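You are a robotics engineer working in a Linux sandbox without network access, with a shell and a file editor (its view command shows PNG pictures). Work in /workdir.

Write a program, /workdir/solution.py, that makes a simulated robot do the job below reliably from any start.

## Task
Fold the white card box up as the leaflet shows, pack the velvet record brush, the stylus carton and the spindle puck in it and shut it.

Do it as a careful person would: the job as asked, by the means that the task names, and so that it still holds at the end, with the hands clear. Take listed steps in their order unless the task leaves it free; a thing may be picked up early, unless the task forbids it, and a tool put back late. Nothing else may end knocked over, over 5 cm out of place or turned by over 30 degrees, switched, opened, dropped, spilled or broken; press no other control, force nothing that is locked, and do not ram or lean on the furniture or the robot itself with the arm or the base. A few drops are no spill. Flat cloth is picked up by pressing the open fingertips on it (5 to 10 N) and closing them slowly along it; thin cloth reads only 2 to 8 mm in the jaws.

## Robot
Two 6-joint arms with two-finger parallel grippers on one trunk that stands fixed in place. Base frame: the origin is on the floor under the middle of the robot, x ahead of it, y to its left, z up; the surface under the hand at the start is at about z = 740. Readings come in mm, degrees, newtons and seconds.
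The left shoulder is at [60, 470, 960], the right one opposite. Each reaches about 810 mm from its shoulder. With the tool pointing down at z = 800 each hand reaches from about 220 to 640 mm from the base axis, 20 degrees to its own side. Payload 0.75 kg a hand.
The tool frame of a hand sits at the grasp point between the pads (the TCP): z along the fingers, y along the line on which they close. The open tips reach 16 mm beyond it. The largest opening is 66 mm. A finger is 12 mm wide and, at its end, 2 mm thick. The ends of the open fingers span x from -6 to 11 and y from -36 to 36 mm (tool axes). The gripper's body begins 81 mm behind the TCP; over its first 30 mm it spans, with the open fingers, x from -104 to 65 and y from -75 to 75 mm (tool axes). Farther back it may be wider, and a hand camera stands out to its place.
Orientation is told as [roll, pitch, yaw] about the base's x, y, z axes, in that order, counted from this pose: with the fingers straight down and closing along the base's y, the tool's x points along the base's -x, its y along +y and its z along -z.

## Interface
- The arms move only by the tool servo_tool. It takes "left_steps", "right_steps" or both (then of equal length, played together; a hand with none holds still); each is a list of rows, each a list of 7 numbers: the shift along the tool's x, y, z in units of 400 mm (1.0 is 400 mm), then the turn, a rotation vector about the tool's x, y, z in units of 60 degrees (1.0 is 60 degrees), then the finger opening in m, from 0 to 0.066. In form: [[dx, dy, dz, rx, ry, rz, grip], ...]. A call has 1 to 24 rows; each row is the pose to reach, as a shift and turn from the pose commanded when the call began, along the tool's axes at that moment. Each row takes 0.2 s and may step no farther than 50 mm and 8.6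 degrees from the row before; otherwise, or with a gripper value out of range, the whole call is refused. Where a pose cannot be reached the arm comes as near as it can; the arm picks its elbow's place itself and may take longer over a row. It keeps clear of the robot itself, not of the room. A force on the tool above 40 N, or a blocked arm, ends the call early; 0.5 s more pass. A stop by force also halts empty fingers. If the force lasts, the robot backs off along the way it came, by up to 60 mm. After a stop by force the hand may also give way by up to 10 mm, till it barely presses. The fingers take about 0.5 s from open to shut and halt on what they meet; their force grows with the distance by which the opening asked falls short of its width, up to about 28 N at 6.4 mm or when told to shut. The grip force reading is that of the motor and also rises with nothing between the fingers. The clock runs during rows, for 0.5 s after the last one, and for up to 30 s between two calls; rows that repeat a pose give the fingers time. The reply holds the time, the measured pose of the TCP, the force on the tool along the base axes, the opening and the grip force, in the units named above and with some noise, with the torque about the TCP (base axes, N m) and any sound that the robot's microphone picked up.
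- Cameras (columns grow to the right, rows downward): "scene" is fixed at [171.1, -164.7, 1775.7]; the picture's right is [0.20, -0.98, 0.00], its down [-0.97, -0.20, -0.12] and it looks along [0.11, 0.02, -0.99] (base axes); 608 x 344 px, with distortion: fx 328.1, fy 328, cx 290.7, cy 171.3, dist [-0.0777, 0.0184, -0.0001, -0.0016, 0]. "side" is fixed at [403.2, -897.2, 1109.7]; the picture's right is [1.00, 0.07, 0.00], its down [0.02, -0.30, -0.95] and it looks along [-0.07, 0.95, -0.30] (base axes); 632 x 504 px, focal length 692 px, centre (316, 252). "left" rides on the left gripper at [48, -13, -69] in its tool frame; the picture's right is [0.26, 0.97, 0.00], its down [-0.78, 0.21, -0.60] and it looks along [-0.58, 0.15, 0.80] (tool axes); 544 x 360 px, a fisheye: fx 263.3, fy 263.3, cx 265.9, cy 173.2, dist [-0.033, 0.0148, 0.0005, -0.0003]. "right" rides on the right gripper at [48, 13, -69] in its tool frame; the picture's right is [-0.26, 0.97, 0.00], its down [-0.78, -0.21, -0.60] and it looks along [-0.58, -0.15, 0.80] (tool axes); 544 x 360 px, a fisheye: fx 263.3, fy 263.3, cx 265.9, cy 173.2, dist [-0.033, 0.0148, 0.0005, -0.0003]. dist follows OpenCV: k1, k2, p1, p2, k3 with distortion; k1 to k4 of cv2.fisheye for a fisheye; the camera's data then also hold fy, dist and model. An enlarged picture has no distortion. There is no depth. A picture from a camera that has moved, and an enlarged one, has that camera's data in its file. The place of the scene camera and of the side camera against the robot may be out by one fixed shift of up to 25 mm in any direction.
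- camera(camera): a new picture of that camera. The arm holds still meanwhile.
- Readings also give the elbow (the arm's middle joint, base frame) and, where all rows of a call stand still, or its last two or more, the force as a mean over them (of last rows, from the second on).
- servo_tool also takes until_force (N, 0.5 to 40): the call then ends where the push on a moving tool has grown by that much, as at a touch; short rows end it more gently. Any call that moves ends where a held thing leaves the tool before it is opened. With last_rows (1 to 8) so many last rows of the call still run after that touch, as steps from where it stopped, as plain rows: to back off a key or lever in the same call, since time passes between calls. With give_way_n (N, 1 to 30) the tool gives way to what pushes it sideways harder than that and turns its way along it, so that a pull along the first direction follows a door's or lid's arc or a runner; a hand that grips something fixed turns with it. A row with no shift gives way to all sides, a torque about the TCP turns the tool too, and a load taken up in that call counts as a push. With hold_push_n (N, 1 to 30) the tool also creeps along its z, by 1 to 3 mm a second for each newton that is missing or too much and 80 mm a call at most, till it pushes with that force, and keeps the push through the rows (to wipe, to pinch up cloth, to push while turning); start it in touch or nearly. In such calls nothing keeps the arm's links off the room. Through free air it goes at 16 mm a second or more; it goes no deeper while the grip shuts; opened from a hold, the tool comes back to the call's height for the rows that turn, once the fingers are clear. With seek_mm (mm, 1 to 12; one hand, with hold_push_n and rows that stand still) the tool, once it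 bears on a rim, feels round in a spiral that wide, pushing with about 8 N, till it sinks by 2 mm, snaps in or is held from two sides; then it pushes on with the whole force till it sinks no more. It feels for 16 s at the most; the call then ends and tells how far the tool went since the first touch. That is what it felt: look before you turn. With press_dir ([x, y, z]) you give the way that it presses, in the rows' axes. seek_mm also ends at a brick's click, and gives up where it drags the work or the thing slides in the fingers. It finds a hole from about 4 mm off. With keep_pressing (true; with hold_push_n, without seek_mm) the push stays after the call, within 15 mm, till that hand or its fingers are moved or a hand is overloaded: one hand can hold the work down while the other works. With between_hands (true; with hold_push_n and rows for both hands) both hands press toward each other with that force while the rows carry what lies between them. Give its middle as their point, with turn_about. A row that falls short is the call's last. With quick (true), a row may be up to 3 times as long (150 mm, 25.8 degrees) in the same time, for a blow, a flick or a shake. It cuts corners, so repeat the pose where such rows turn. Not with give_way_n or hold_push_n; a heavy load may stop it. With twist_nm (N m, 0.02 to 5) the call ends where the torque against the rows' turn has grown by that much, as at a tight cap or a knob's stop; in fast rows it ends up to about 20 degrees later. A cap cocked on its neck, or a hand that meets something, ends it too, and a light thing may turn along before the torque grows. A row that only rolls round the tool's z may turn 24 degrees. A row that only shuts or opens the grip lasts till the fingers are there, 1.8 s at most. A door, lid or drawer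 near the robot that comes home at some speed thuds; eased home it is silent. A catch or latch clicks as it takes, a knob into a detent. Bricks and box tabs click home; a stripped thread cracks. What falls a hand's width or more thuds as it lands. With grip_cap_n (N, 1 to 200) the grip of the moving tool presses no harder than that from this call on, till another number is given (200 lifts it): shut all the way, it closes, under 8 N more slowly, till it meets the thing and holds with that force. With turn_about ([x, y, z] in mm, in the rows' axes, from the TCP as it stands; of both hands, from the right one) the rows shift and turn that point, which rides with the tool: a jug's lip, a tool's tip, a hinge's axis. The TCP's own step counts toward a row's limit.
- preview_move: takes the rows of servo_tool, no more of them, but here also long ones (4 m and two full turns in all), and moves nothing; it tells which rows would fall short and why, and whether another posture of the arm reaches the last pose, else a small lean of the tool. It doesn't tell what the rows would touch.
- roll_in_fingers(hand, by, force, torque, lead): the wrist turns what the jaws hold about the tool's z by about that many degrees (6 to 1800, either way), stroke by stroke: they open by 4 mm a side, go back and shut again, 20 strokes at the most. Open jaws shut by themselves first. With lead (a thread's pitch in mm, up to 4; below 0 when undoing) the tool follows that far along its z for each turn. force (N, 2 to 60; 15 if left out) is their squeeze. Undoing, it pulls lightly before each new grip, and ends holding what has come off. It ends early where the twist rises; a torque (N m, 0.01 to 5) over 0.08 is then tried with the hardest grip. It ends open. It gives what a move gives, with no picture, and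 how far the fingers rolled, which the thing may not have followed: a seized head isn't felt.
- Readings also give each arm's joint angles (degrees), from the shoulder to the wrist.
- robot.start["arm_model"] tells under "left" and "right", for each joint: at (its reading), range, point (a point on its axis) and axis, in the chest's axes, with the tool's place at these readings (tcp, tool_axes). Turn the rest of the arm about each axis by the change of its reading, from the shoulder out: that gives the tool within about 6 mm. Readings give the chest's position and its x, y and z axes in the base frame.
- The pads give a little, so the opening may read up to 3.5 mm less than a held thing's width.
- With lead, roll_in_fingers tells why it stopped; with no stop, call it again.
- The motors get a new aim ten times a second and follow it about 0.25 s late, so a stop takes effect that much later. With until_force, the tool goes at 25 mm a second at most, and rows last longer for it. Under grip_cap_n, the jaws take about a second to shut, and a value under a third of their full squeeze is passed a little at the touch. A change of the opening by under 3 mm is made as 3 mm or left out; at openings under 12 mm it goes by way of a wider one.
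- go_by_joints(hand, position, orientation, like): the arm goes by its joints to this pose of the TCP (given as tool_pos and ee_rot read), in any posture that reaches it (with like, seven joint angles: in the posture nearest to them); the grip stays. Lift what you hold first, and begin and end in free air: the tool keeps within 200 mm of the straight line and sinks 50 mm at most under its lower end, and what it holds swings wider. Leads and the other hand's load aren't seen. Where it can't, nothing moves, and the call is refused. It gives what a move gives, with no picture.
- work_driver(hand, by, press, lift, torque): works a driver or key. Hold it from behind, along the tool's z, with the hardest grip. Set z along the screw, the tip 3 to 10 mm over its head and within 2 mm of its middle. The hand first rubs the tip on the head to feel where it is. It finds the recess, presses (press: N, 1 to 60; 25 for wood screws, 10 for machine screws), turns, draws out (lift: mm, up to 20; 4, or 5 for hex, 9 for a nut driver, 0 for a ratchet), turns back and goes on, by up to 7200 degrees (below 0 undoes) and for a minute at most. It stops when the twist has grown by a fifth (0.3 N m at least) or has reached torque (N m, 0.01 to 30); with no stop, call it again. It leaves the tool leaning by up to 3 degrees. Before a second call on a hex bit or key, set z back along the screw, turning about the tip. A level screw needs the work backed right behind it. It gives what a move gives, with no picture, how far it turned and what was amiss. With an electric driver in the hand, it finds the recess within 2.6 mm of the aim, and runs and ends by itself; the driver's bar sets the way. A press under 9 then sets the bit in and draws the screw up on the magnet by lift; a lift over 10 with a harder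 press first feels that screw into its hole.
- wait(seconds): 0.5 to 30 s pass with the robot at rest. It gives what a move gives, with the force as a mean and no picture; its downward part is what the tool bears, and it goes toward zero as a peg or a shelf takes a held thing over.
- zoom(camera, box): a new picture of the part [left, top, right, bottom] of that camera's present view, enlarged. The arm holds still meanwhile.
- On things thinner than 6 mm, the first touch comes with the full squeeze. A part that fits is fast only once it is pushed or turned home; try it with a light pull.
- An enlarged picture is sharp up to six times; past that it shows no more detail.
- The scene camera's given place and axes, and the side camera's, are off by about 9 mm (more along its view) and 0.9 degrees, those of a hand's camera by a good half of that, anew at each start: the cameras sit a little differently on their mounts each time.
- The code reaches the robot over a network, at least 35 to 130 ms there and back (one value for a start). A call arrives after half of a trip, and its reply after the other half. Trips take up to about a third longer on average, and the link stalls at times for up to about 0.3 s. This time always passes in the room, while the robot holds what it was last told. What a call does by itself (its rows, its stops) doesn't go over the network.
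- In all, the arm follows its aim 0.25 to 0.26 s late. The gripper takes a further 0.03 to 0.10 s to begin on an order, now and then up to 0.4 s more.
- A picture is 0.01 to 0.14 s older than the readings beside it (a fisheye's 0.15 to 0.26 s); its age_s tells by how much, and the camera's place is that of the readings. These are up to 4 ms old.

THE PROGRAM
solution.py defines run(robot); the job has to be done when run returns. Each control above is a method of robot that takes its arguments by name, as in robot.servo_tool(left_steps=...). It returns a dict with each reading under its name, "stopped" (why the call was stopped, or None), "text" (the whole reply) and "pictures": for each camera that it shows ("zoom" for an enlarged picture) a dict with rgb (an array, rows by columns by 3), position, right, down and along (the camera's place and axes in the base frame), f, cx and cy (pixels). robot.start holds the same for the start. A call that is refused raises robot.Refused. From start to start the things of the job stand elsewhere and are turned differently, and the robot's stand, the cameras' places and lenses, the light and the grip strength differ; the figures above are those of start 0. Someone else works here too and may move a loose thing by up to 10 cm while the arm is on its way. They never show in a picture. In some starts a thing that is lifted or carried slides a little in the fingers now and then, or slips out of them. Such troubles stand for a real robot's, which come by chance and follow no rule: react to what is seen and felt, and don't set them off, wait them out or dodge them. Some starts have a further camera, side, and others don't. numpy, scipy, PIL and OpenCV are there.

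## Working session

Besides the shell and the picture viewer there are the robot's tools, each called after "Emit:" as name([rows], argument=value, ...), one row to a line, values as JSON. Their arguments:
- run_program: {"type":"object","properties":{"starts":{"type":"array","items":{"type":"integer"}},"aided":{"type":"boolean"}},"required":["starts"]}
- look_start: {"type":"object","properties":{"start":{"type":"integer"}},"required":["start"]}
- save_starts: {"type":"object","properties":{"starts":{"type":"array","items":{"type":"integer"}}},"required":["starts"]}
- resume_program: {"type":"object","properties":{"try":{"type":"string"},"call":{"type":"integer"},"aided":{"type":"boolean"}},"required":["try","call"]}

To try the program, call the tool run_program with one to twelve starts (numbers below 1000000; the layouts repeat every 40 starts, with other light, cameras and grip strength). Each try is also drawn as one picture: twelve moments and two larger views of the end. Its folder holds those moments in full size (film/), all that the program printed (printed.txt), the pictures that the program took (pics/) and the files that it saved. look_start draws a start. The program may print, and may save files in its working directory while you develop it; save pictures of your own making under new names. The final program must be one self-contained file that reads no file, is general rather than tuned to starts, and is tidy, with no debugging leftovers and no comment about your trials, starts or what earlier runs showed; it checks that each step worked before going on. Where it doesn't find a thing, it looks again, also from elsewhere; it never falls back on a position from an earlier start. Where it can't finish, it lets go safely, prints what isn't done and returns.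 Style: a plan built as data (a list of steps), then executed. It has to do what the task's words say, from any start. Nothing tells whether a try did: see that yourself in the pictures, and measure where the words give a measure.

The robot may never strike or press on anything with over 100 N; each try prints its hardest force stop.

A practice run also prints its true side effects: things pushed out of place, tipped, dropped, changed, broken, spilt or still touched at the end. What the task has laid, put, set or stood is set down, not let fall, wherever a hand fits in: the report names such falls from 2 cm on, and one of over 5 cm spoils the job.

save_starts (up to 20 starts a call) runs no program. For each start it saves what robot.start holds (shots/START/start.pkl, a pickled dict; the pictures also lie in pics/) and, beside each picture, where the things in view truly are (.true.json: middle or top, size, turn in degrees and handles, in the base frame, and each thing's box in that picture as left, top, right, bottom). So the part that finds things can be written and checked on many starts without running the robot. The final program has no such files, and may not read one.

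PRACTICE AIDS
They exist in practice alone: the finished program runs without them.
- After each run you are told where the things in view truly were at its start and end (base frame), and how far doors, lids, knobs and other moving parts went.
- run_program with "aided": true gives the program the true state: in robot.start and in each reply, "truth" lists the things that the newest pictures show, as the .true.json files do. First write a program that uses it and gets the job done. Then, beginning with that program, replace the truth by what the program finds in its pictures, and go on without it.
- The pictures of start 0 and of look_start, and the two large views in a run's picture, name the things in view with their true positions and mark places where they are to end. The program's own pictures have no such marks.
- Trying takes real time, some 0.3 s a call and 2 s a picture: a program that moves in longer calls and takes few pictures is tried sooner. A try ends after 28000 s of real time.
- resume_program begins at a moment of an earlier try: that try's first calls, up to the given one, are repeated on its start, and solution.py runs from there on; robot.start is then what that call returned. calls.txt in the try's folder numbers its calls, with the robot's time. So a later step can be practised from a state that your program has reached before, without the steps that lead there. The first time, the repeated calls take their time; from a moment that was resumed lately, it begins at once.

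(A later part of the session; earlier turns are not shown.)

```bash
cd /workdir && cat src/a_head.py src/b_arm.py
```

```text
"""Folds the white card box, packs the brush, the carton and the puck into it and shuts it.

Lengths are in mm, angles in degrees and forces in newtons. The box frame has its origin on the table
under the middle of the box's floor, x toward the right side wall and y toward the lid.
"""
from contextlib import suppress
from copy import deepcopy
from dataclasses import dataclass, replace
from functools import cached_property
from itertools import product

import cv2
import numpy as np
from scipy.linalg import block_diag
from scipy.spatial.transform import Rotation

HANDS = ("left", "right")
TABLE = 740.0
X, Y, Z = np.eye(3)


class Trouble(Exception):
    """A step that could not be done."""


# ---------------------------------------------------------------- geometry

def unit(v):
    v = np.asarray(v, float)
    return v / (np.linalg.norm(v, axis=-1, keepdims=True) + 1e-12)


def cosd(a):
    return np.cos(np.radians(a))


def sind(a):
    return np.sin(np.radians(a))


def wrap(a, period=360.0):
    return (a + period / 2) % period - period / 2


def Rx(a):
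    c, s = cosd(a), sind(a)
    return np.array([[1, 0, 0], [0, c, -s], [0, s, c]])


def Ry(a):
    c, s = cosd(a), sind(a)
    return np.array([[c, 0, s], [0, 1, 0], [-s, 0, c]])


def Rz(a):
    c, s = cosd(a), sind(a)
    return np.array([[c, -s, 0], [s, c, 0], [0, 0, 1]])


def turn(vector):
    """Rotation matrix of a rotation vector in degrees."""
    return cv2.Rodrigues(np.radians(np.asarray(vector, float)))[0]


def turn_of(R):
    """Rotation vector, in degrees, of a rotation matrix."""
    return np.degrees(Rotation.from_matrix(R).as_rotvec())


@dataclass
class Frame:
    origin: np.ndarray
    axes: np.ndarray

    def __call__(self, *point):
        """Base coordinates of a point, or of an array of points, given in this frame."""
        return np.asarray(point[0] if len(point) == 1 else point, float) @ self.axes.T + self.origin

    def local(self, point):
        return (np.asarray(point, float) - self.origin) @ self.axes

    def child(self, origin, axes):
        return Frame(self(origin), self.axes @ axes)


def on_table(x, y, yaw):
    return Frame(np.array([x, y, TABLE]), Rz(yaw))


# ---------------------------------------------------------------- the arms

SHOULDER = {"left": np.array([60.0, 470, 960]), "right": np.array([60.0, -470, 960])}
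JOINT_SIGN = {"left": np.array([-1.0, 1, 1, -1, 1, -1]), "right": np.ones(6)}
UPPER_ARM, FOREARM, WRIST, ELBOW_BEND = 305.9, 300.0, 199.7, 11.2
JOINT_RANGE = np.array([[-175, 175], [-104, 70], [2, 178], [-175, 175], [-105, 126], [-175, 175.0]])
STIFFNESS = np.array([2.6, 4, 6, 2.7, 2.4, 2])      # N m per degree
DOWN = np.diag([-1.0, 1, -1])                       # the tool at roll, pitch and yaw zero
FLANGE = Ry(90)
TIP = np.array([3.5, 0, 17])                        # middle of the fingers' ends, tool frame
TIP_HALF_WIDTH = 5.0
WIDE = 66.0
REACH = 598.0                                       # of the wrist from the shoulder
HAND_BODY = np.array([(x, side * y, z) for side in (1, -1) for x, y, z in
                      [(20, 75, -81), (-20, 75, -81), (-104, 30, -81), (-125, 30, -130), (68, 30, -62)]], float)


def chain(hand, q):
    """Tool position, tool axes, and a point and the axis of each joint."""
    q = np.asarray(q, float) * JOINT_SIGN[hand]
    shoulder = SHOULDER[hand]
    upper = Rz(q[0]) @ Ry(q[1] + ELBOW_BEND)
    elbow = shoulder + upper[:, 2] * UPPER_ARM
    fore = upper @ Ry(q[2] - ELBOW_BEND - 90)
    wrist = elbow + fore[:, 0] * FOREARM
    rolled = fore @ Rx(q[3])
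    bent = rolled @ Ry(q[4])
    R = bent @ Rx(q[5]) @ FLANGE
    points = np.array([shoulder, shoulder, elbow, wrist, wrist, wrist])
    axes = np.array([Z, upper[:, 1], upper[:, 1], fore[:, 0], rolled[:, 1], bent[:, 0]])
    return wrist + R[:, 2] * WRIST, R, points, axes * JOINT_SIGN[hand][:, None]


def forward(hand, q):
    return Frame(*chain(hand, q)[:2])


def inverse(hand, position, R, flipped=False):
    """Joint angles, elbow up, that bring the tool to this pose, or None."""
    w = position - R[:, 2] * WRIST - SHOULDER[hand]
    d = np.linalg.norm(w)
    if not 60 < d < UPPER_ARM + FOREARM - 1:
        return None
    waist = np.degrees(np.arctan2(w[1], w[0]))
    lean = np.degrees(np.arctan2(np.hypot(w[0], w[1]), w[2])
                      - np.arccos((UPPER_ARM ** 2 + d * d - FOREARM ** 2) / (2 * UPPER_ARM * d)))
    bend = 180 - np.degrees(np.arccos((UPPER_ARM ** 2 + FOREARM ** 2 - d * d) / (2 * UPPER_ARM * FOREARM)))
    M = (Rz(waist) @ Ry(lean + bend - 90)).T @ R @ FLANGE.T
    s = -1 if flipped else 1
    wrist = np.degrees([np.arctan2(s * M[1, 0], -s * M[2, 0]), s * np.arccos(np.clip(M[0, 0], -1, 1)),
                        np.arctan2(s * M[0, 1], s * M[0, 2])])
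    return np.r_[waist, lean - ELBOW_BEND, bend + ELBOW_BEND, wrist] * JOINT_SIGN[hand]


def joint_torques(hand, q, point, force):
    """Torques (N m) with which the joints exert a force at a point."""
    _, _, points, axes = chain(hand, q)
    return np.cross(axes, point - points) @ force / 1000


def own_weight(hand, q):
    """Torques (N m) that the arm's weight puts on its joints."""
    _, R, points, axes = chain(hand, q)
    shoulder, elbow, wrist = points[1:4]
    torques = np.zeros(6)
    for at, mass, joints in (((shoulder + elbow) / 2, 0.8, 2), ((elbow + wrist) / 2, 0.7, 3),
                             (wrist + R[:, 2] * 80, 0.9, 6)):
        torques[:joints] -= 9.81e-3 * mass * np.cross(axes, at - points)[:joints, 2]
    return torques


class Slack:
    """How far each soft joint trails its command, by friction and by sag; learnt from free moves."""

    def __init__(self):
        self.terms = np.array([[0.16, 0, 0, 0], [0.55, 0.095, -0.19, 0], [0.25, 0.08, -0.13, 0],
                               [0.2, 0.1, -0.3, 0], [0.26, 0.1, -0.35, 0], [0.18, 0, 0, 0]])
        spread = np.array([[0.04, 0, 0, 0.03], [0.1, 0.015, 0.02, 0.1], [0.07, 0.015, 0.08, 0.15],
                           [0.03, 0.05, 0.1, 0.03], [0.04, 0.05, 0.1, 0.04], [0.03, 0, 0, 0.02]])
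        self.doubt = [np.diag(row ** 2) for row in spread]

    @staticmethod
    def causes(way, weight, load):
        return np.c_[way, way * abs(load), weight, np.ones(6)]

    def __call__(self, way, weight, load):
        return (self.terms * self.causes(way, weight, load)).sum(1)

    def learn(self, joints, way, weight, trail):
        causes = self.causes(way, weight, weight)
        for j in joints:
            gain = self.doubt[j] @ causes[j] / (causes[j] @ self.doubt[j] @ causes[j] + 0.2 ** 2)
            self.terms[j] += gain * np.clip(trail[j] - self.terms[j] @ causes[j], -0.8, 0.8)
            self.doubt[j] -= np.outer(gain, causes[j] @ self.doubt[j])


@dataclass
class Aim:
    """Where a hand is to be.

    point is where the end of one finger (finger: +1 or -1 along the tool's y) or the middle between
    them (0) is to lie, corner which of its corners (+1 or -1 along the tool's x; 0: its middle).
    span is the distance between the fingers, grip the opening asked for, push the force to exert.
    """
    point: np.ndarray
    axes: np.ndarray
    span: float = 0.0
    finger: float = 0.0
    corner: float = 0.0
    grip: float = None
    push: tuple = (0.0, 0.0, 0.0)

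    @property
    def offset(self):
        return TIP + [self.corner * TIP_HALF_WIDTH, self.finger * self.span / 2, 0]

    @property
    def tool(self):
        return Frame(self.point - self.axes @ self.offset, self.axes)

    @property
    def wrist(self):
        return self.tool(0, 0, -WRIST)

    @property
    def opening(self):
        return self.span if self.grip is None else self.grip

    @property
    def hull(self):
        """The outermost points of the hand."""
        tips = [TIP + [0, side * (self.span / 2 + 1.3), 0] for side in (1, -1)]
        return self.tool(np.vstack([tips, HAND_BODY]))

    def gap(self, points):
        """How far the nearest of some points lies outside the hand."""
        x, y, z = self.tool.local(points).T
        y, back = abs(y), TIP[2] - z
        fingers = [-back, back - 98, self.span / 2 - y, 0.9 * (y - self.span / 2 - 1.3 - 0.45 * back),
                   x - np.minimum(8.5 + 0.31 * back, 28), np.maximum(-1.5 - 0.58 * back, -38) - x]
        rail = [98 - back, y - 75, abs(x) - 30]
        block = [98 - back, y - 45, x - 65, -125 - x]
        camera = [72 - back, y - 35, abs(x - 50) - 22]
        return min(np.max(part, axis=0).min(initial=999) for part in (fingers, rail, block, camera))

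    def moved(self, shift, **changes):
        return replace(self, point=self.point + shift, **changes)

    def seen_as(self, other):
        """The same pose, told by the point of the hand that the other aim uses."""
        same = replace(self, finger=other.finger, corner=other.corner)
        return replace(same, point=self.tool(same.offset))

    def toward(self, other, t):
        start = self.seen_as(other)

        def mix(a, b):
            return np.asarray(a) * (1 - t) + np.asarray(b) * t

        return replace(other, point=mix(start.point, other.point), span=mix(self.span, other.span),
                       axes=self.axes @ turn(turn_of(self.axes.T @ other.axes) * t),
                       grip=mix(self.opening, other.opening), push=mix(self.push, other.push))


class Arm:
    """One arm: its readings, its calibration and what it was last told."""

    def __init__(self, hand, reply):
        self.hand = hand
        self.offsets = np.zeros(6)      # true joint angles less the readings
        self.mount = np.zeros(6)        # shift and turn of the hand's camera from its nominal place
        self.slack = Slack()
        self.bias = np.zeros(6)         # what the slack misses at this place
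        self.way = np.zeros(6)          # the way each joint last moved
        self.adrift = True              # whether the commanded pose is known only roughly
        self.read(reply)
        self.rebase(self.opening)

    def read(self, reply):
        hand = self.hand
        coarse = np.array(reply[hand + "_joint angles"], float)[[0, 1, 3, 4, 5, 6]]
        R = Rotation.from_euler("xyz", reply[hand + "_ee_rot"], degrees=True).as_matrix() @ DOWN
        fine = inverse(hand, np.array(reply[hand + "_tool_pos"], float), R, coarse[4] < 0)
        self.q = coarse if fine is None or abs(fine - coarse).max() > 2 else fine
        self.force = np.array(reply[hand + "_wrist_force"], float)
        self.opening = reply[hand + "_opening"]
        self.squeeze = reply[hand + "_finger_force"]

    def rebase(self, grip):
        """Take the measured pose as the commanded one."""
        self.sent, self.goal, self.lead = self.q.copy(), self.q.copy(), np.zeros(6)
        self.aim = replace(self.now(), grip=grip)

    @property
    def tool(self):
        return forward(self.hand, self.q + self.offsets)

    def now(self, like=None):
        """The measured pose as an aim."""
        aim = Aim(self.tool(TIP), self.tool.axes, self.opening)
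        return aim if like is None else aim.seen_as(like)

    def solve(self, aim):
        """Joint readings at which the hand is at the aim, or None."""
        q = inverse(self.hand, aim.tool.origin, aim.axes)
        if q is None:
            return None
        q = q - self.offsets
        return q if ((q > JOINT_RANGE[:, 0] + 4) & (q < JOINT_RANGE[:, 1] - 4)).all() else None

    def command(self, q, aim):
        """Joint angles to ask for so that the soft joints come to rest at q and exert the aim's push."""
        effort = joint_torques(self.hand, q + self.offsets, aim.point, np.asarray(aim.push))
        lead, weight = effort / STIFFNESS, own_weight(self.hand, q)
        self.way = np.clip(self.way + (q + lead - self.goal - self.lead) / 0.12, -1, 1)
        self.goal, self.lead, self.aim = q, lead, aim
        return q + lead + self.slack(self.way, weight, weight - effort) - self.bias

    def adopt(self):
        """Take the place where the hand has come to rest as its aim, and leave the command as it is."""
        self.aim = replace(self.now(self.aim), span=self.aim.span, grip=self.aim.grip, push=self.aim.push)
        self.bias += self.q - self.goal
        self.goal = self.q.copy()

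    def line(self, aims, step, swing, start=None):
        """Straight stretches through the aims, as (joint angles, aim) for each row."""
        path, last = [], start or self.aim
        for aim in aims:
            n = max(np.linalg.norm(aim.point - last.seen_as(aim).point) / step,
                    np.linalg.norm(turn_of(last.axes.T @ aim.axes)) / swing,
                    np.linalg.norm(np.subtract(aim.push, last.push)) / 6, abs(aim.span - last.span) / 14, 1)
            n = int(np.ceil(n - 1e-6))
            path += [last.toward(aim, i / n) for i in range(1, n)] + [aim]
            last = aim
        path = [(self.solve(aim), aim) for aim in path]
        if any(q is None for q, _ in path):
            raise Trouble(f"the {self.hand} hand does not reach {aims[-1].point.round()}")
        return path

    def sweep(self, start, aim):
        """Like line(), but straight in the joints' angles."""
        first, last = self.solve(start), self.solve(aim)
        if first is None or last is None:
            raise Trouble(f"the {self.hand} hand does not reach {aim.point.round()}")
        n = int(np.ceil(max(abs(last - first) @ [1 / 4.5, 1 / 4.5, 1 / 7.5, 1 / 14, 1 / 14, 1 / 14], 1)))
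        return [(first + (last - first) * i / n, aim) for i in range(1, n + 1)]

    def lifted(self, aim, height):
        """The aim raised to at least this height, and drawn in as far as the arm's reach asks."""
        aim = aim.moved(Z * max(height - aim.point[2], 0), push=np.zeros(3))
        wrist = aim.wrist - SHOULDER[self.hand]
        return aim.moved(-unit(wrist) * max(np.linalg.norm(wrist) - REACH - 2, 0))

    def rows(self, path):
        """Commanded joint angles and openings for a path, in steps that a row may take."""
        out, last = [], self.sent
        for q, aim in path:
            q = self.command(q, aim)
            a, b = forward(self.hand, last), forward(self.hand, q)
            n = int(max(np.linalg.norm(b.origin - a.origin) / 42,
                        np.linalg.norm(turn_of(a.axes.T @ b.axes)) / 7.5)) + 1
            out += [(last + (q - last) * i / n, aim.opening) for i in range(1, n + 1)]
            last = q
        return out


class Arms:
    """Moves the two arms along aims."""

    def __init__(self, robot):
        self.robot = robot
        self.arm = {hand: Arm(hand, robot.start) for hand in HANDS}
        self.heard = ""

    def __getitem__(self, hand):
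        return self.arm[hand]

    def take(self, reply):
        self.heard += str(reply.get("heard", ""))
        for arm in self.arm.values():
            arm.read(reply)

    def wait(self, seconds):
        self.take(self.robot.wait(seconds=seconds))

    def anchor(self, hand):
        """Command an absolute pose close by, from which the relative rows can be reckoned."""
        arm = self.arm[hand]
        tool = forward(hand, arm.q)
        position = tool.origin + 4 * unit(SHOULDER[hand] - tool.origin)
        angles = Rotation.from_matrix(tool.axes @ DOWN).as_euler("xyz", degrees=True)
        self.take(self.robot.go_by_joints(hand=hand, position=position.tolist(), orientation=angles.tolist()))
        arm.rebase(arm.aim.opening)
        arm.sent = inverse(hand, position, tool.axes, arm.q[4] < 0)
        arm.adrift = False

    def play(self, paths, rest=1, **options):
        """Run the hands' paths, stretched to the same length, and rest for some rows at their ends."""
        count = max(map(len, paths.values()))
        rows = {hand: self.arm[hand].rows([path[i * len(path) // count] for i in range(count)] + path[-1:] * rest)
                for hand, path in paths.items()}
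        count = max(map(len, rows.values()))
        for first in range(0, count, 24):
            steps = {}
            for hand, own in rows.items():
                arm = self.arm[hand]
                start, steps[hand + "_steps"] = forward(hand, arm.sent), []
                for i in range(first, min(first + 24, count)):
                    arm.sent, opening = own[min(i, len(own) - 1)]
                    tool = forward(hand, arm.sent)
                    row = np.r_[start.local(tool.origin) / 400, turn_of(start.axes.T @ tool.axes) / 60,
                                np.clip(opening, 0, WIDE) / 1000]
                    steps[hand + "_steps"].append(row.tolist())
            reply = self.robot.servo_tool(**steps, **options)
            self.take(reply)
            fault = reply["stopped"] or next((key for key in reply if "out of reach" in key), None)
            if fault:
                for hand in rows:
                    self.arm[hand].rebase(self.arm[hand].aim.opening)
                    self.arm[hand].adrift = True
                raise Trouble(fault)

    def move(self, hand, *aims, step=25.0, swing=6.0, **options):
        self.play({hand: self.arm[hand].line(aims, step, swing)}, **options)

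    def move_both(self, aims, step, **options):
        """Straight moves of the hands, each through its own aims, that begin and end together."""
        self.play({hand: self.arm[hand].line(own, step, 3.0) for hand, own in aims.items()}, **options)

    def stay(self, hand, rows=2, **options):
        arm = self.arm[hand]
        self.play({hand: [(arm.goal, arm.aim)]}, rows - 1, **options)

    def fly(self, hand, path):
        """A long move through free air, from which the joints' slack is learnt."""
        arm = self.arm[hand]
        arm.bias[:] = 0
        before = path[-2][0] if len(path) > 1 else arm.goal
        self.play({hand: path}, 2)
        moving = np.flatnonzero(abs(arm.goal - before) > 0.12)
        arm.slack.learn(moving, arm.way, own_weight(hand, arm.q), arm.sent - arm.q)

    def settle(self, hand, within=1.0, tries=3):
        """Nudge the joints until the hand rests at its aim."""
        arm = self.arm[hand]
        for _ in range(tries):
            if np.linalg.norm(arm.tool(TIP) - arm.aim.tool(TIP)) < within:
                return
            error = arm.goal - arm.q
            off = abs(error) > [0.06, 0.06, 0.08, 0.15, 0.15, 0.3]
            arm.bias -= np.where(off, error, 0) * np.where(np.sign(error) != np.sign(arm.way), 0.7, 0.9)
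            arm.way = np.where(off, np.sign(error), arm.way)
            self.stay(hand)
```

```bash
cd /workdir && cat src/c_box.py src/d_eye.py
```

```text
# ---------------------------------------------------------------- the box

CARD = 3.0
WALL_TOP = 56.3                                     # height of the rolled front wall


@dataclass
class Panel:
    """A panel of the flat blank: its parent, the middle of its crease, the way it points from there."""
    parent: str
    crease: tuple
    heading: float
    outline: list

    @cached_property
    def flat(self):
        """Frame of the crease on the flat blank: x across the panel, y along the crease, z to the inside."""
        return Frame(np.array([*self.crease, CARD / 2]), Rz(self.heading))

    @cached_property
    def corners(self):
        return self.flat.local([(x, y, CARD / 2) for x, y in self.outline])

    @cached_property
    def length(self):
        return self.corners[:, 0].max()


def mirrored(outline, sx=-1, sy=1):
    return [(sx * x, sy * y) for x, y in outline][::sx * sy]


def both_halves(outline):
    return outline + mirrored(outline)


SIDE = [(86.6, -79.1), (140, -79.1), (140, 79.1), (86.6, 79.1)]
EAR = [(89.8, 78.2), (137.8, 78.2), (137.8, 119), (127.7, 138.6), (89.8, 138.6)]
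TAB = [(32, -196.5), (62.5, -196.5), (65, -193.4), (29.5, -193.4)]
WING = [(82, 141.5), (92, 143.5), (101, 150), (109, 159), (118, 173.5), (127.3, 191), (127.3, 264.3), (82, 281.4)]
PANELS = {
    "floor": Panel(None, (0, 0), 0, both_halves([(86.6, -81.6), (86.6, 81.6)])),
    "right side": Panel("floor", (86.6, 0), 0, SIDE),
    "left side": Panel("floor", (-86.6, 0), 180, mirrored(SIDE)),
    "right back ear": Panel("right side", (113.8, 78.2), 90, EAR),
    "left back ear": Panel("left side", (-113.8, 78.2), 90, mirrored(EAR)),
    "right front ear": Panel("right side", (113.8, -78.2), -90, mirrored(EAR, 1, -1)),
    "left front ear": Panel("left side", (-113.8, -78.2), -90, mirrored(EAR, -1, -1)),
    "front wall": Panel("floor", (0, -81.6), -90, both_halves([(88, -134.8), (88, -81.6)])),
    "wall top": Panel("front wall", (0, -134.8), -90, both_halves([(84.2, -141.4), (84.2, -134.8)])),
    "inner wall": Panel("wall top", (0, -141.4), -90, both_halves([(81.2, -193.4), (84, -141.4)])),
    "right tab": Panel("inner wall", (47, -193.4), -90, TAB),
    "left tab": Panel("inner wall", (-47, -193.4), -90, mirrored(TAB)),
    "back wall": Panel("floor", (0, 81.6), 90, both_halves([(87, 81.6), (87, 134.6)])),
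    "lid": Panel("back wall", (0, 134.6), 90, both_halves([(82.3, 134.6), (82.3, 288.8)])),
    "right wing": Panel("lid", (82, 228), 0, WING),
    "left wing": Panel("lid", (-82, 228), 180, mirrored(WING)),
    "flap": Panel("lid", (0, 288.8), 90, both_halves([(77.3, 288.8), (65.8, 333.4)])),
}
CREASES = [name for name, panel in PANELS.items() if panel.parent and not name.endswith("tab")]


def carried_by(name):
    """The panel and all that hang on it."""
    return [name] + [far for near, panel in PANELS.items() if panel.parent == name for far in carried_by(near)]


class Solid:
    """A panel as a convex slab with white faces and dark cut edges, and points along its rims."""

    def __init__(self, name):
        panel = PANELS[name]
        creases = [other.flat for other in PANELS.values() if other.parent == name] + [panel.flat] * bool(panel.parent)
        normals, limits, white, rims = [Z, -Z], [CARD / 2] * 2, [True] * 2, []
        for a, b in zip(panel.corners, np.roll(panel.corners, -1, 0)):
            along, length = unit(b - a), np.linalg.norm(b - a)
            folded = any(abs(crease.local(panel.flat((a + b) / 2))[0]) < 1.2 for crease in creases)
            normals.append(np.cross(along, Z))
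            limits.append(normals[-1] @ a)
            white.append(folded)
            for s in np.linspace(3, length - 3, int(length / 6) * (length > 8)):
                rims += [[*(a + along * s + Z * z), *along, 0.9 if folded else 0.4] for z in (CARD / 2, -CARD / 2)]
        self.normals, self.limits, self.white, self.rims = map(np.array, (normals, limits, white, rims))

    def strike(self, origin, rays):
        """How far each ray goes before it meets the slab, and whether it meets white card there."""
        slope = rays @ self.normals.T
        far = (self.limits - self.normals @ origin) / np.where(slope == 0, 1e-12, slope)
        entry = np.where(slope < 0, far, -np.inf)
        meets = (entry.max(1) < np.where(slope >= 0, far, np.inf).min(1)) & (entry.max(1) > 0)
        return np.where(meets, entry.max(1), np.inf), self.white[entry.argmax(1)]


SOLIDS = {name: Solid(name) for name in PANELS}


class Box:
    """The box at a place (x, y, yaw) with its creases folded by the given angles."""

    def __init__(self, place=(0, 0, 0), angle=()):
        self.place = np.array(place, float)
        self.angle = {**dict.fromkeys(PANELS, 0.0), **dict(angle)}
        self.frame = on_table(*place)
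        self.panels = {}

    def folded(self, angle):
        return Box(self.place, {**self.angle, **angle})

    def moved(self, place):
        return Box(place, self.angle)

    def crease(self, name):
        """Frame of a panel's crease, with x where the panel would lie if it were not folded."""
        panel = PANELS[name]
        if not panel.parent:
            return self.frame.child(panel.flat.origin, panel.flat.axes)
        parent = PANELS[panel.parent].flat
        return self.panel(panel.parent).child(parent.local(panel.flat.origin), parent.axes.T @ panel.flat.axes)

    def panel(self, name):
        if name not in self.panels:
            self.panels[name] = self.crease(name).child(np.zeros(3), Ry(-self.angle[name]))
        return self.panels[name]

    def corners(self):
        return np.vstack([self.panel(name)(panel.corners) for name, panel in PANELS.items()])

    def rims(self):
        return np.vstack([self.panel(name)(solid.rims[::2, :3]) for name, solid in SOLIDS.items()])

    def strike(self, origin, rays):
        """How far each ray goes before it meets the box, and whether it meets white card there."""
        nearest, white = np.full(len(rays), np.inf), np.zeros(len(rays), bool)
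        for name, solid in SOLIDS.items():
            far, pale = solid.strike(self.panel(name).local(origin), rays @ self.panel(name).axes)
            white = np.where(far < nearest, pale, white)
            nearest = np.minimum(far, nearest)
        return nearest, white


# ---------------------------------------------------------------- pictures

def sample(image, pixels, outside=np.nan):
    """Values of an image at an array of pixel positions."""
    flat = np.asarray(pixels, np.float32).reshape(-1, 2)
    rows = np.resize(flat, (len(flat) // 1024 + 1, 1024, 2))
    values = cv2.remap(image, rows, None, cv2.INTER_LINEAR, borderValue=(outside,) * 4)
    return values.reshape(-1, *image.shape[2:])[:len(flat)].reshape(*pixels.shape[:-1], *image.shape[2:])


def blurred(image, sigma):
    return cv2.GaussianBlur(image, (0, 0), sigma)


def disc(size):
    return cv2.getStructuringElement(cv2.MORPH_ELLIPSE, (size, size))


class View:
    """A picture with its camera; q are the joint readings of the arm that carries the camera, if one does."""

    def __init__(self, camera, picture, q=None):
        self.camera, self.lens, self.q = camera, picture, q
        axes = np.array([picture[key] for key in ("right", "down", "along")], float).T
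        self.told = Frame(np.array(picture["position"], float), Rotation.from_matrix(axes).as_matrix())
        self.frame = self.told
        self.rgb = picture["rgb"].astype(np.float32)
        pale = blurred(np.maximum(1.5 * self.rgb[..., 2] - 0.5 * self.rgb[..., 0], 0), 0.6)
        white = np.percentile(pale, 98)
        self.pale = pale / white
        dark = (blurred(self.rgb.max(2), 1) < 0.27 * white).astype(np.uint8)
        self.hidden = cv2.dilate(cv2.morphologyEx(dark, cv2.MORPH_OPEN, disc(9)), disc(7)).astype(np.float32)
        self.slopes = {}

    def pixels(self, points):
        """Where points of the base frame lie in the picture."""
        lens, local = self.lens, self.frame.local(points)
        across, depth = local[..., :2], local[..., 2:]
        radius = np.linalg.norm(across, axis=-1, keepdims=True) + 1e-9
        off_axis = np.arctan2(radius, depth)
        if lens.get("model") == "fisheye":
            flat = across / radius * off_axis * np.polyval([*lens["dist"][::-1], 1], off_axis ** 2)
        else:
            flat = across / np.maximum(depth, 1)
            if lens.get("model"):
                k1, k2, p1, p2, k3 = lens["dist"]
                r2 = (flat ** 2).sum(-1, keepdims=True)
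                flat = flat * (np.polyval([k3, k2, k1, 1], r2) + 2 * flat @ [[p2], [p1]]) + r2 * [p2, p1]
        pixels = flat * [lens["f"], lens.get("fy", lens["f"])] + [lens["cx"], lens["cy"]]
        return np.where(off_axis < 1.15, pixels, -1e3)

    def shows(self, pixels):
        """Whether the picture shows anything but the black gripper at these pixels."""
        return sample(self.hidden, pixels, 1.0) < 0.1

    def agreement(self, pixels, normals, sigma):
        """How well the picture darkens along the normals at these pixels, from -1 to 1."""
        if sigma not in self.slopes:
            smooth = blurred(np.sqrt(self.pale), sigma)
            slope = -np.dstack(np.gradient(smooth)[::-1]) * sigma
            slope /= np.linalg.norm(slope, axis=2, keepdims=True) + 0.04
            self.slopes[sigma] = (slope * (blurred(self.hidden, sigma / 2) < 0.3)[..., None]).astype(np.float32)
        along = (sample(self.slopes[sigma], pixels, 0.0) * normals).sum(-1)
        return along * abs(along)

    def nearest_edges(self, pixels, normals, window):
        """How far along each normal the nearest clear step from white to dark lies, and whether one does."""
        steps = np.arange(-window - 2, window + 2.1, 0.5)
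        line = pixels[:, None] + normals[:, None] * steps[:, None]
        aside = normals[:, None, ::-1] * [1.7, -1.7]
        profile = sum(sample(self.pale, line + aside * k) for k in (-1, 0, 1)) / 3
        drop = np.nan_to_num(profile[:, :-4] - profile[:, 4:])
        steps, rows = steps[2:-2], np.arange(len(pixels))
        best = (drop * np.exp(-0.4 * (steps / window) ** 2))[:, 1:-1].argmax(1) + 1
        for _ in range(2):
            best = np.clip(best + np.argmax([drop[rows, best + k] for k in (-1, 0, 1)], 0) - 1, 1, len(steps) - 2)
        before, peak, after = (drop[rows, best + k] for k in (-1, 0, 1))
        offset = steps[best] + 0.25 * np.clip((before - after) / np.minimum(before - 2 * peak + after, -1e-4), -1, 1)
        found = (peak >= np.maximum(before, after)) & (peak > 0.03 + 0.12 * np.nan_to_num(profile[rows, best]))
        return offset, found & self.shows(pixels + normals * offset[:, None])


class Rims:
    """Points on the rims of some panels that a view should show as steps from white to dark."""

    def __init__(self, view, box, names=PANELS):
        panel = np.concatenate([[name] * len(SOLIDS[name].rims) for name in names])
        points = np.vstack([box.panel(name)(SOLIDS[name].rims[:, :3]) for name in names])
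        along = np.vstack([SOLIDS[name].rims[:, 3:6] @ box.panel(name).axes.T for name in names])
        doubt = np.concatenate([SOLIDS[name].rims[:, 6] for name in names])
        eye = view.frame.origin
        rays, far = unit(points - eye), np.linalg.norm(points - eye, axis=1)
        aside = unit(np.cross(rays, along))
        keep = np.flatnonzero(view.shows(view.pixels(points)) & (abs((rays * along).sum(1)) < 0.95))
        fan = rays[keep] + aside[keep] * np.array([0, -2.2, -0.9, 0.9, 2.2])[:, None, None] / view.lens["f"]
        meets, white = (a.reshape(5, -1) for a in box.strike(eye, fan.reshape(-1, 3)))
        way = 1.0 * (white[1] & white[2] & ~white[3]) - (white[4] & white[3] & ~white[2])
        clear = (way != 0) & (meets[0] > far[keep] - 2)
        keep, way = keep[clear], way[clear]
        self.panel, self.points, self.doubt = panel[keep], points[keep], doubt[keep]
        self.pixels = view.pixels(self.points)
        normals = unit(view.pixels(self.points + along[keep]) - self.pixels)[:, ::-1] * [1, -1]
        darker = view.pixels(self.points + aside[keep] * way[:, None]) - self.pixels
        self.normals = normals * np.sign((normals * darker).sum(1, keepdims=True))


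def screws(axes, points):
    """Motions, as (shift of the origin, turn), of turns by one degree about axes through points."""
    axes = np.radians(np.atleast_2d(axes))
    return np.c_[np.cross(points, axes), axes]


def slides(axes):
    return np.c_[axes, np.zeros_like(axes)]


class Tracker:
    """One Kalman filter for the errors of the joints and cameras, the place of the box and its folds."""

    SLOT = {"left": np.arange(12), "right": np.arange(12, 24), "scene": np.arange(24, 30),
            "place": np.arange(30, 33), **{name: np.array([33 + i]) for i, name in enumerate(CREASES)}}
    JITTER = np.array([0.4, 0.4, 0.4, 0.12, 0.12, 0.12])    # what the calibration leaves in each picture

    def __init__(self):
        arm = [1.2, 1.2, 1.5, 2.2, 2.2, 2.2, 3, 3, 3, 0.45, 0.45, 0.45]
        self.state = np.zeros(33 + len(CREASES))
        self.doubt = np.diag(np.r_[arm, arm, [16] * 3, [0.8] * 3, 300, 300, 90, [0.2] * len(CREASES)] ** 2)

    @property
    def box(self):
        return Box(self.state[self.SLOT["place"]], {name: self.state[self.SLOT[name][0]] for name in CREASES})

    def offsets(self, hand):
        return self.state[self.SLOT[hand][:6]]

    def spread(self, name):
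        return np.sqrt(self.doubt.diagonal()[self.SLOT[name]])

    def expect(self, name, value, spread):
        """Forget what was known of the place or of a crease, and expect this instead."""
        slot = self.SLOT[name]
        self.state[slot] = value
        self.doubt[slot, :] = self.doubt[:, slot] = 0
        self.doubt[slot, slot] = np.square(spread)

    def loosen(self, name, spread):
        self.doubt[self.SLOT[name], self.SLOT[name]] += np.square(spread)

    def touch(self, hand, q, offset, height):
        """Learn from a point of the tool that bears on a surface of known height."""
        position, axes, pivots, pivot_axes = chain(hand, q + self.offsets(hand))
        point, slope = position + axes @ offset, np.zeros(len(self.state))
        slope[self.SLOT[hand][:6]] = np.radians(np.cross(pivot_axes, point - pivots))[:, 2]
        gain = self.doubt @ slope / (slope @ self.doubt @ slope + 0.7 ** 2)
        self.state += gain * (height - point[2])
        self.doubt -= np.outer(gain, slope @ self.doubt)

    def aim_view(self, view, jitter=0.0):
        """Give the view its corrected camera. Returns how each of its errors would move that camera."""
        errors = self.state[self.SLOT[view.camera]]
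        camera, axes, joints = view.told, np.eye(3), np.zeros((0, 6))
        if view.camera in HANDS:
            read = forward(view.camera, view.q)
            position, axes, pivots, pivot_axes = chain(view.camera, view.q + errors[:6])
            camera = Frame(position, axes).child(read.local(camera.origin), read.axes.T @ camera.axes)
            joints = screws(pivot_axes, pivots)
        mount = errors[-6:] + jitter
        view.frame = Frame(camera.origin + axes @ mount[:3], turn(axes @ mount[3:]) @ camera.axes)
        return np.vstack([joints, slides(axes.T), screws(axes.T, view.frame.origin)])

    def hunt(self, views, reach, swing, step, names=PANELS):
        """Look for the box within a reach and a swing of its place, and expect it where it fits best."""
        box = self.box
        shifts = np.arange(-(reach // step), reach // step + 1) * step
        shifts = np.array(list(product(shifts, shifts, [0])), float)
        yaws = np.arange(-(swing // (step / 3)), swing // (step / 3) + 1) * step / 3
        score = np.zeros((len(yaws), len(shifts)))
        for view in views:
            self.aim_view(view)
            for i, yaw in enumerate(yaws):
                rims = Rims(view, box.moved(box.place + [0, 0, yaw]), names)
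                if len(rims.points):
                    scale = view.lens["f"] / np.median(np.linalg.norm(rims.points - view.frame.origin, axis=1))
                    few = slice(None, None, 2)
                    score[i] += view.agreement(view.pixels(rims.points[few] + shifts[:, None]), rims.normals[few],
                                               round(max(0.55 * step * scale, 1.2), 1)).sum(1)
        i, j = np.unravel_index(score.argmax(), score.shape)
        self.expect("place", box.place + [*shifts[j, :2], yaws[i]], [step + 2, step + 2, step / 3 + 1])

    def scan(self, views, ranges):
        """Try the angles of some creases over their ranges, and expect those that fit best."""
        box, names = self.box, list(dict.fromkeys(far for name in ranges for far in carried_by(name)))
        for view in views:
            self.aim_view(view)

        def score(angles):
            rims = [Rims(view, box.folded(dict(zip(ranges, angles))), names) for view in views]
            return sum((view.agreement(rim.pixels, rim.normals, 1.5) - 0.12).sum() for view, rim in zip(views, rims))

        step = 2.0 if len(ranges) == 1 else 3.0
        best = max(product(*(np.arange(low, high + 1, step) for low, high in ranges.values())), key=score)
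        for name, angle in zip(ranges, best):
            self.expect(name, angle, 4.0)

    def fit(self, views, windows=(7, 4, 3, 3)):
        """Fit the model to the edges in the views. Returns the rim points in view and which of them fit."""
        n, count = len(self.state), len(views)
        prior = np.r_[self.state, np.zeros(6 * count)]
        known = block_diag(np.linalg.inv(self.doubt), np.diag(np.tile(self.JITTER ** -2, count)))
        state = prior.copy()
        for window in windows:
            box, parts = self.box, []
            for k, view in enumerate(views):
                own = n + 6 * k + np.arange(6)
                motions = self.aim_view(view, state[own])
                rims = Rims(view, box)
                offset, found = view.nearest_edges(rims.pixels, rims.normals, window)
                pull = np.stack([((view.pixels(rims.points + axis) - rims.pixels) * rims.normals).sum(1)
                                 for axis in np.eye(3)], 1)
                wrench = np.c_[pull, np.cross(rims.points, pull)]
                slope = np.zeros((len(offset), len(state)))
                slope[:, self.SLOT[view.camera]] = -wrench @ motions.T
                slope[:, own] = -wrench @ motions[-6:].T
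                slope[:, self.SLOT["place"]] = wrench @ np.vstack([slides([X, Y]), screws(Z, box.frame.origin)]).T
                for name in CREASES:
                    crease, moves = box.crease(name), np.isin(rims.panel, carried_by(name))
                    slope[:, self.SLOT[name]] = wrench @ screws(-crease.axes[:, 1], crease.origin).T * moves[:, None]
                noise = np.hypot(0.4, rims.doubt * np.linalg.norm(pull, axis=1))
                parts.append((slope, offset, noise, found, rims.panel))
            slope, offset, noise, found, panel = map(np.concatenate, zip(*parts))
            change, scale = np.zeros(len(state)), np.maximum(1.5 * noise, window / 3.5)
            for k in range(5):
                misfit = offset - slope @ change
                weight = found / (1 + (misfit / scale / (1 if k else 3)) ** 2) ** 2 / (1.6 * scale) ** 2
                total = known + slope.T @ (slope * weight[:, None])
                change = np.linalg.solve(total, slope.T @ (weight * offset) - known @ (state - prior))
            state += change
            self.state = state[:n].copy()
        self.doubt = np.linalg.inv(total)[:n, :n]
        return panel, found & (abs(misfit) < 2.5 * noise)
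```

```bash
cd /workdir && cat src/e_room.py src/f_job.py
```

```text
# ---------------------------------------------------------------- the table and the things on it

class Chart:
    """A view redrawn from above for one level: rows run along x, columns along y."""

    def __init__(self, view, low, high, level, cell):
        self.low, self.cell = np.array(low, float), cell
        x, y = np.mgrid[low[0]:high[0]:cell, low[1]:high[1]:cell]
        self.points = np.dstack([x, y, np.full_like(x, TABLE + level, float)])
        pixels = view.pixels(self.points)
        self.rgb = sample(view.rgb, pixels, 0.0)
        self.pale = sample(view.pale, pixels, 0.0)
        self.seen = np.isfinite(sample(view.pale, pixels))
        self.clear = view.shows(pixels)

    def disc(self, size):
        return disc(int(size / self.cell) | 1)

    def value(self, image, points, outside):
        return sample(image, ((points[..., :2] - self.low) / self.cell)[..., ::-1], outside)


def gold_lettering(chart):
    red, green, blue = cv2.split(chart.rgb)
    ground = cv2.morphologyEx(chart.rgb, cv2.MORPH_OPEN, chart.disc(15))
    return (green > 1.25 * ground[..., 1] + 12) & (ground[..., 0] > 1.25 * ground[..., 2]) & (green > 1.08 * blue)


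def green_card(chart):
    red, green, blue = cv2.split(chart.rgb)
    return (green > 1.1 * red + 4) & (green > 1.1 * blue + 4)


def red_plastic(chart):
    red, green, blue = cv2.split(chart.rgb)
    return (red - 2 * green + blue > 0.28 * red + 10) & (red > 1.25 * blue)


@dataclass(eq=False)
class Item:
    """A thing to be packed. It is known by a coloured mark of some length and width at some height."""
    name: str
    size: tuple
    mark: callable
    mark_size: tuple
    squeeze: float
    berth: tuple                    # its place (x, y, yaw) in the box
    place: np.ndarray = None        # its place on the table
    packed: bool = False

    @property
    def round(self):
        return self.size[0] == self.size[1]

    def outline(self, place=None, room=(0, 0)):
        """Points round its foot, with some room added along and across it."""
        half = np.array(self.size[:2]) / 2 + room
        ring = unit(np.c_[cosd(np.arange(0, 360, 15)), sind(np.arange(0, 360, 15))])
        ring = ring if self.round and not any(room) else ring / abs(ring).max(1, keepdims=True)
        return on_table(*(self.place if place is None else place))(np.c_[ring * half, np.zeros(len(ring))])

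    def find(self, view, low, high, lift=0.0):
        """Its place (x, y, yaw) as the view shows it within a rectangle of the table, or None."""
        length, width, height = self.mark_size
        chart = Chart(view, low, high, height + lift, 1.0)
        chart.rgb = blurred(chart.rgb, 0.8)
        mask = cv2.morphologyEx(self.mark(chart).astype(np.uint8), cv2.MORPH_CLOSE, chart.disc(7))
        best, least = None, 1.0
        for contour in cv2.findContours(mask, cv2.RETR_EXTERNAL, cv2.CHAIN_APPROX_NONE)[0]:
            middle, sides, angle = cv2.minAreaRect(contour[..., ::-1])
            misfit = np.hypot((max(sides) - length) / 17, (min(sides) - width) / 15)
            filled = cv2.contourArea(cv2.convexHull(contour)) / (sides[0] * sides[1] + 1)
            if misfit < least and filled > 0.6:
                best, least = np.r_[chart.low + middle, wrap(angle + 90 * (sides[1] > sides[0]), 180)], misfit
        return best


def make_items():
    return [Item("velvet record brush", (90, 30, 20), gold_lettering, (62, 8, 20), 10, (0, 20, 0)),
            Item("stylus carton", (52, 38, 18), green_card, (54, 40, 9), 6, (-32, -34, 90)),
            Item("spindle puck", (38, 38, 17), red_plastic, (40, 39, 9), 10, (32, -34, 90))]


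class Room:
    """The table's near and right edges and the leaflet that stands on it, as a view from above shows them."""

    LEAFLET_LEAN = 0.5              # how far the leaflet falls back for each mm of height

    def __init__(self, view, box):
        chart = self.chart = Chart(view, (150, -600), (900, 650), 0, 3.0)
        x, y = chart.points[:, 0, 0], chart.points[0, :, 1]
        rays = unit(chart.points - view.frame.origin).reshape(-1, 3)
        blank = np.isfinite(box.strike(view.frame.origin, rays)[0]).reshape(chart.seen.shape)
        free = cv2.erode((chart.seen & ~blank).astype(np.uint8), chart.disc(22)) > 0
        tone = blurred(np.log(chart.rgb + 10), 1.0)

        def edge(axis, along, start, band):
            """The first long straight line across the table from a start on down an axis."""
            change = np.ma.array(abs(np.gradient(tone, axis=axis)).max(2), mask=~(free & band))
            lines = np.ma.median(change, axis=1 - axis).filled(0) > 0.022
            return along[lines & (along < start)].max(initial=along[0])

        self.right = edge(1, y, min(box.place[1] - 250, -150), (abs(x - 470) < 130)[:, None])
        self.near = edge(0, x, 400, ((y > self.right + 20) & (y < 400))[None, :])
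        table = np.median(chart.pale[(abs(x - 470) < 130)[:, None] & (y > self.right) & (y < 0) & free])
        paper = (chart.pale > (table + 0.75) / 2) & free & (x > 440)[:, None] & (y > self.right + 30)
        paper = cv2.morphologyEx(paper.astype(np.uint8), cv2.MORPH_CLOSE, chart.disc(15))
        paper = cv2.morphologyEx(paper, cv2.MORPH_OPEN, chart.disc(45))
        for contour in cv2.findContours(paper, cv2.RETR_EXTERNAL, cv2.CHAIN_APPROX_SIMPLE)[0]:
            ahead = contour[:, 0, 1] < contour[:, 0, 1].min() + 170 / chart.cell
            cv2.fillConvexPoly(paper, cv2.convexHull(contour[ahead]), 1)
        paper = np.maximum.accumulate(paper, axis=0)
        outside, inside = (cv2.distanceTransform(mask, cv2.DIST_L2, 5) for mask in (1 - paper, paper))
        self.gap = np.minimum(outside - inside, 300) * chart.cell

    def leaflet_gap(self, points):
        """How far points lie from the leaflet."""
        return self.chart.value(self.gap, points - (points[..., 2:] - TABLE) * self.LEAFLET_LEAN * X, 300.0)

    def edge_gap(self, points):
        """How far points lie inside the table's edges."""
        return np.minimum(points[..., 0] - self.near, points[..., 1] - self.right)


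# ---------------------------------------------------------------- looking and moving about

HOME = {"left": Aim(np.array([330.0, 430, 990]), DOWN, WIDE), "right": Aim(np.array([330.0, -430, 990]), DOWN, WIDE)}
CAMERA = {"left": Frame(np.array([48.0, -13, -69]), unit([-0.52, 0.13, 0.85])),
          "right": Frame(np.array([48.0, 13, -69]), unit([-0.52, -0.13, 0.85]))}
BASE_PLATE = (205.0, 858.0)         # a hand keeps ahead of the robot's plate, or above it
PRESS = 20.0


def other(hand):
    return HANDS[hand == "left"]


def lowest_corner(axes):
    """Which corner of a finger's end comes down first."""
    return float(np.clip(-axes[2, 0] * 30, -1, 1))


def fingertip(point, axes):
    """The shut fingers with their lowest corner at a point."""
    return Aim(point, axes, corner=lowest_corner(axes))


def leaning(hand, point, lean):
    """A turn that leans a tool at this point back toward its shoulder."""
    return turn(np.cross(unit((point - SHOULDER[hand]) * [1, 1, 0]), Z) * lean)


def gaze(hand, target, axes, distance):
    """The aim from which the hand's camera has the target between its open fingers."""
    return Aim(target - axes @ (CAMERA[hand].origin + CAMERA[hand].axes * distance - TIP), axes, WIDE)


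def lookout(hand, box):
    """Where a hand that has nothing else to do watches the box from."""
    if hand == "right":
        return Aim(box.frame(0, -270, 150), box.frame.axes @ Rz(90) @ DOWN, WIDE)
    return Aim(box.frame(0, 310, 245), box.frame.axes @ Rz(-90) @ DOWN, WIDE)


class Job:
    """The robot with all that it has found out."""

    def __init__(self, robot):
        self.robot = robot
        self.arms = Arms(robot)
        self.tracker = Tracker()
        self.items = make_items()
        self.room = None
        self.postures = {hand: [] for hand in HANDS}        # those that have served for calibration
        self.finished = set()

    @property
    def box(self):
        return self.tracker.box

    def trust(self, tracker):
        self.tracker = tracker
        for hand in HANDS:
            self.arms[hand].offsets = tracker.offsets(hand)

    def shoot(self, camera):
        picture = self.robot.camera(camera=camera)["pictures"][camera]
        view = View(camera, picture, self.arms[camera].q if camera in HANDS else None)
        self.tracker.aim_view(view)
        return view

    def match(self, views, ranges, searches, windows=(7, 4, 3, 3)):
        """Fit the box to the views, after ever wider searches for its place. Returns whether it fits."""
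        loose = {far for name in ranges for far in carried_by(name)}
        for search in searches:
            trial = deepcopy(self.tracker)
            for reach, swing, step in search:
                trial.hunt(views, reach, swing, step, [name for name in PANELS if name not in loose])
            if ranges:
                trial.scan(views, ranges)
            fits = trial.fit(views, windows)[1]
            if fits.sum() >= 45 and fits.mean() > 0.66:
                self.trust(trial)
                return True
        return False

    def look(self, *hands, ranges=(), free=True):
        """Find the box, and the angles of some creases within their ranges, with the hands' cameras.

        Where that fails and the hands are free, look again from elsewhere.
        """
        searches = [[(18, 6, 3)], [(120, 24, 8), (12, 5, 3)]]
        if self.match([self.shoot(hand) for hand in hands], dict(ranges), searches):
            return
        if free:
            for hand in HANDS:
                self.travel(hand, lookout(hand, self.box))
            if self.match([self.shoot(hand) for hand in HANDS], dict(ranges), searches):
                return
        raise Trouble("the box is not seen where it should be")

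    def obstacles(self, but=None):
        """Points on the box and on the things that lie about."""
        tops = [item.outline() + Z * item.size[2] for item in self.items if item is not but and item.place is not None]
        return np.vstack([self.box.rims(), *tops])

    def leeway(self, hand, hull, wrist):
        """How far a hand stays within its reach, off the robot and off the leaflet; also for many poses at once."""
        reach = REACH - np.linalg.norm(wrist - SHOULDER[hand], axis=-1)
        body = np.maximum(hull[..., 0] - BASE_PLATE[0], hull[..., 2] - BASE_PLATE[1])
        return np.minimum(reach, np.minimum(body, self.room.leaflet_gap(hull) - 8).min(-1))

    def possible(self, hand, aim, spare=0.0):
        q = self.arms[hand].solve(aim)
        return q is not None and q[4] > 12 and self.leeway(hand, aim.hull, aim.wrist) > spare

    def travel(self, hand, aim):
        """Go up, across and down to an aim in free air, no higher than what stands in the way asks for."""
        arm = self.arms[hand]
        obstacles = self.obstacles() if self.room else np.zeros((0, 3))

        def clear(q):
            tool = forward(hand, q + arm.offsets)
            pose = Aim(tool(TIP), tool.axes, aim.span)
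            return (pose.hull[:, 2].min() > TABLE + 30 and pose.gap(obstacles) > 10
                    and (not self.room or self.leeway(hand, pose.hull, pose.wrist) > -4))

        for height in TABLE + np.array([40, 80, 120, 160, 210, 260]):
            up, over = arm.lifted(arm.aim, height), arm.lifted(aim, height)
            across = arm.sweep(up, over)
            if all(clear(q) for q, _ in across):
                down = arm.line([aim], 25, 6, over) if over.point[2] > aim.point[2] + 1 else []
                return self.arms.fly(hand, arm.line([up], 25, 6) + across + down)
        raise Trouble(f"the {hand} hand finds no way to {aim.point.round()}")

    def go_home(self):
        for hand in HANDS:
            if np.linalg.norm(self.arms[hand].aim.point - HOME[hand].point) > 20:
                self.travel(hand, HOME[hand])

    def press(self, hand, aim, force, flat=True):
        """Come down from close above on the aim and press there; flat: on card that lies on the table."""
        arms, arm = self.arms, self.arms[hand]
        arms.move(hand, aim.moved(6 * Z), step=18)
        arms.settle(hand)
        arms.move(hand, aim, aim.moved(0, push=-force * Z), step=3)
        if abs(arm.now(aim).point[2] - aim.point[2]) > 5:
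            raise Trouble(f"the {hand} hand has not come down on what it should press")
        if flat:
            self.tracker.touch(hand, arm.q, aim.offset, aim.point[2])
            self.trust(self.tracker)
        arm.adopt()

    def hold(self, hand, aim, force=16.0, flat=True):
        self.travel(hand, aim.moved(25 * Z))
        self.press(hand, aim, force, flat)

    def let_go(self, hand, *shifts):
        """Ease the push of a hand and take it away."""
        eased = self.arms[hand].aim.moved(0, push=np.zeros(3))
        self.arms.move(hand, eased, *(eased.moved(shift) for shift in shifts or [25 * Z]), step=15)
        self.arms[hand].bias[:] = 0

    def recover(self):
        """Whatever the hands were at: let go, and draw them back along their fingers and up."""
        for hand in HANDS:
            arm = self.arms[hand]
            if arm.tool(TIP)[2] < TABLE + 200:
                now = arm.now()
                span = min(now.span + 10, WIDE) if now.span > 3 else 0
                eased = replace(now, span=span)
                back = arm.lifted(eased.moved(-30 * now.axes[:, 2]), 0)
                with suppress(Trouble):
                    self.arms.move(hand, eased, eased, back, arm.lifted(back, TABLE + 100), step=12, grip_cap_n=200)
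            if arm.adrift:
                self.arms.anchor(hand)


# ---------------------------------------------------------------- the survey

def survey(job):
    """Find the blank, the table's edges and the leaflet with the scene camera."""
    job.go_home()
    view = job.shoot("scene")
    if job.room is None:
        job.tracker.expect("place", (380, 110, 0), (300, 300, 90))
    if not job.match([view], {}, [[]] * bool(job.room) + [[(260, 180, 12), (16, 6, 4)]], (12, 7, 4, 3, 3)):
        raise Trouble("the blank is not seen")
    if job.room is None:
        job.tracker.expect("scene", 0, [16] * 3 + [0.8] * 3)
        job.tracker.loosen("place", (22, 22, 1.5))
    job.tracker.aim_view(view)
    job.room = Room(view, job.box)
    return view


def calibrate(job, count):
    """Learn the errors of the joints and of the hands' cameras from varied views of the flat blank."""
    for hand in HANDS:
        arm, seen, options = job.arms[hand], job.postures[hand], []
        box, side = job.box, 1 if hand == "left" else -1
        leans = (-30, 0, 30)
        for y, yaw, rx, ry, far in product((30, 30 + 140 * side), range(-135, 136, 45), leans, leans, (250, 330, 430)):
            aim = gaze(hand, box.frame(0, y, 0), turn([rx, ry, 0]) @ Rz(yaw) @ DOWN, far)
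            steep = (aim.axes @ CAMERA[hand].axes)[2] < -0.6
            if steep and aim.hull[:, 2].min() > TABLE + 85 and aim.point[1] * side > -150 and job.possible(hand, aim, 20):
                options.append((arm.solve(aim) * [2, 2, 2, 1, 1, 0.4], far, aim))
        for _ in range(count):
            def worth(option):
                posture, far, aim = option
                if not seen:
                    return -abs(far - 330) - 400 * (1 + aim.axes[2, 2]) - 0.3 * np.linalg.norm(aim.point - arm.aim.point)
                return min(np.linalg.norm(posture - old) for old in seen) - 0.2 * far

            posture, _, aim = max(options, key=worth)
            job.travel(hand, aim)
            windows = (36, 24, 15, 9, 5, 3, 3) if len(seen) < 3 else (12, 7, 4, 3, 3)
            job.match([job.shoot(hand)], {}, [[], [(120, 18, 8)]], windows)
            seen.append(posture)
        if job.tracker.spread(hand)[:6].max() > 1.1:
            raise Trouble(f"the {hand} hand's camera does not make out the blank")
        job.travel(hand, HOME[hand])
```

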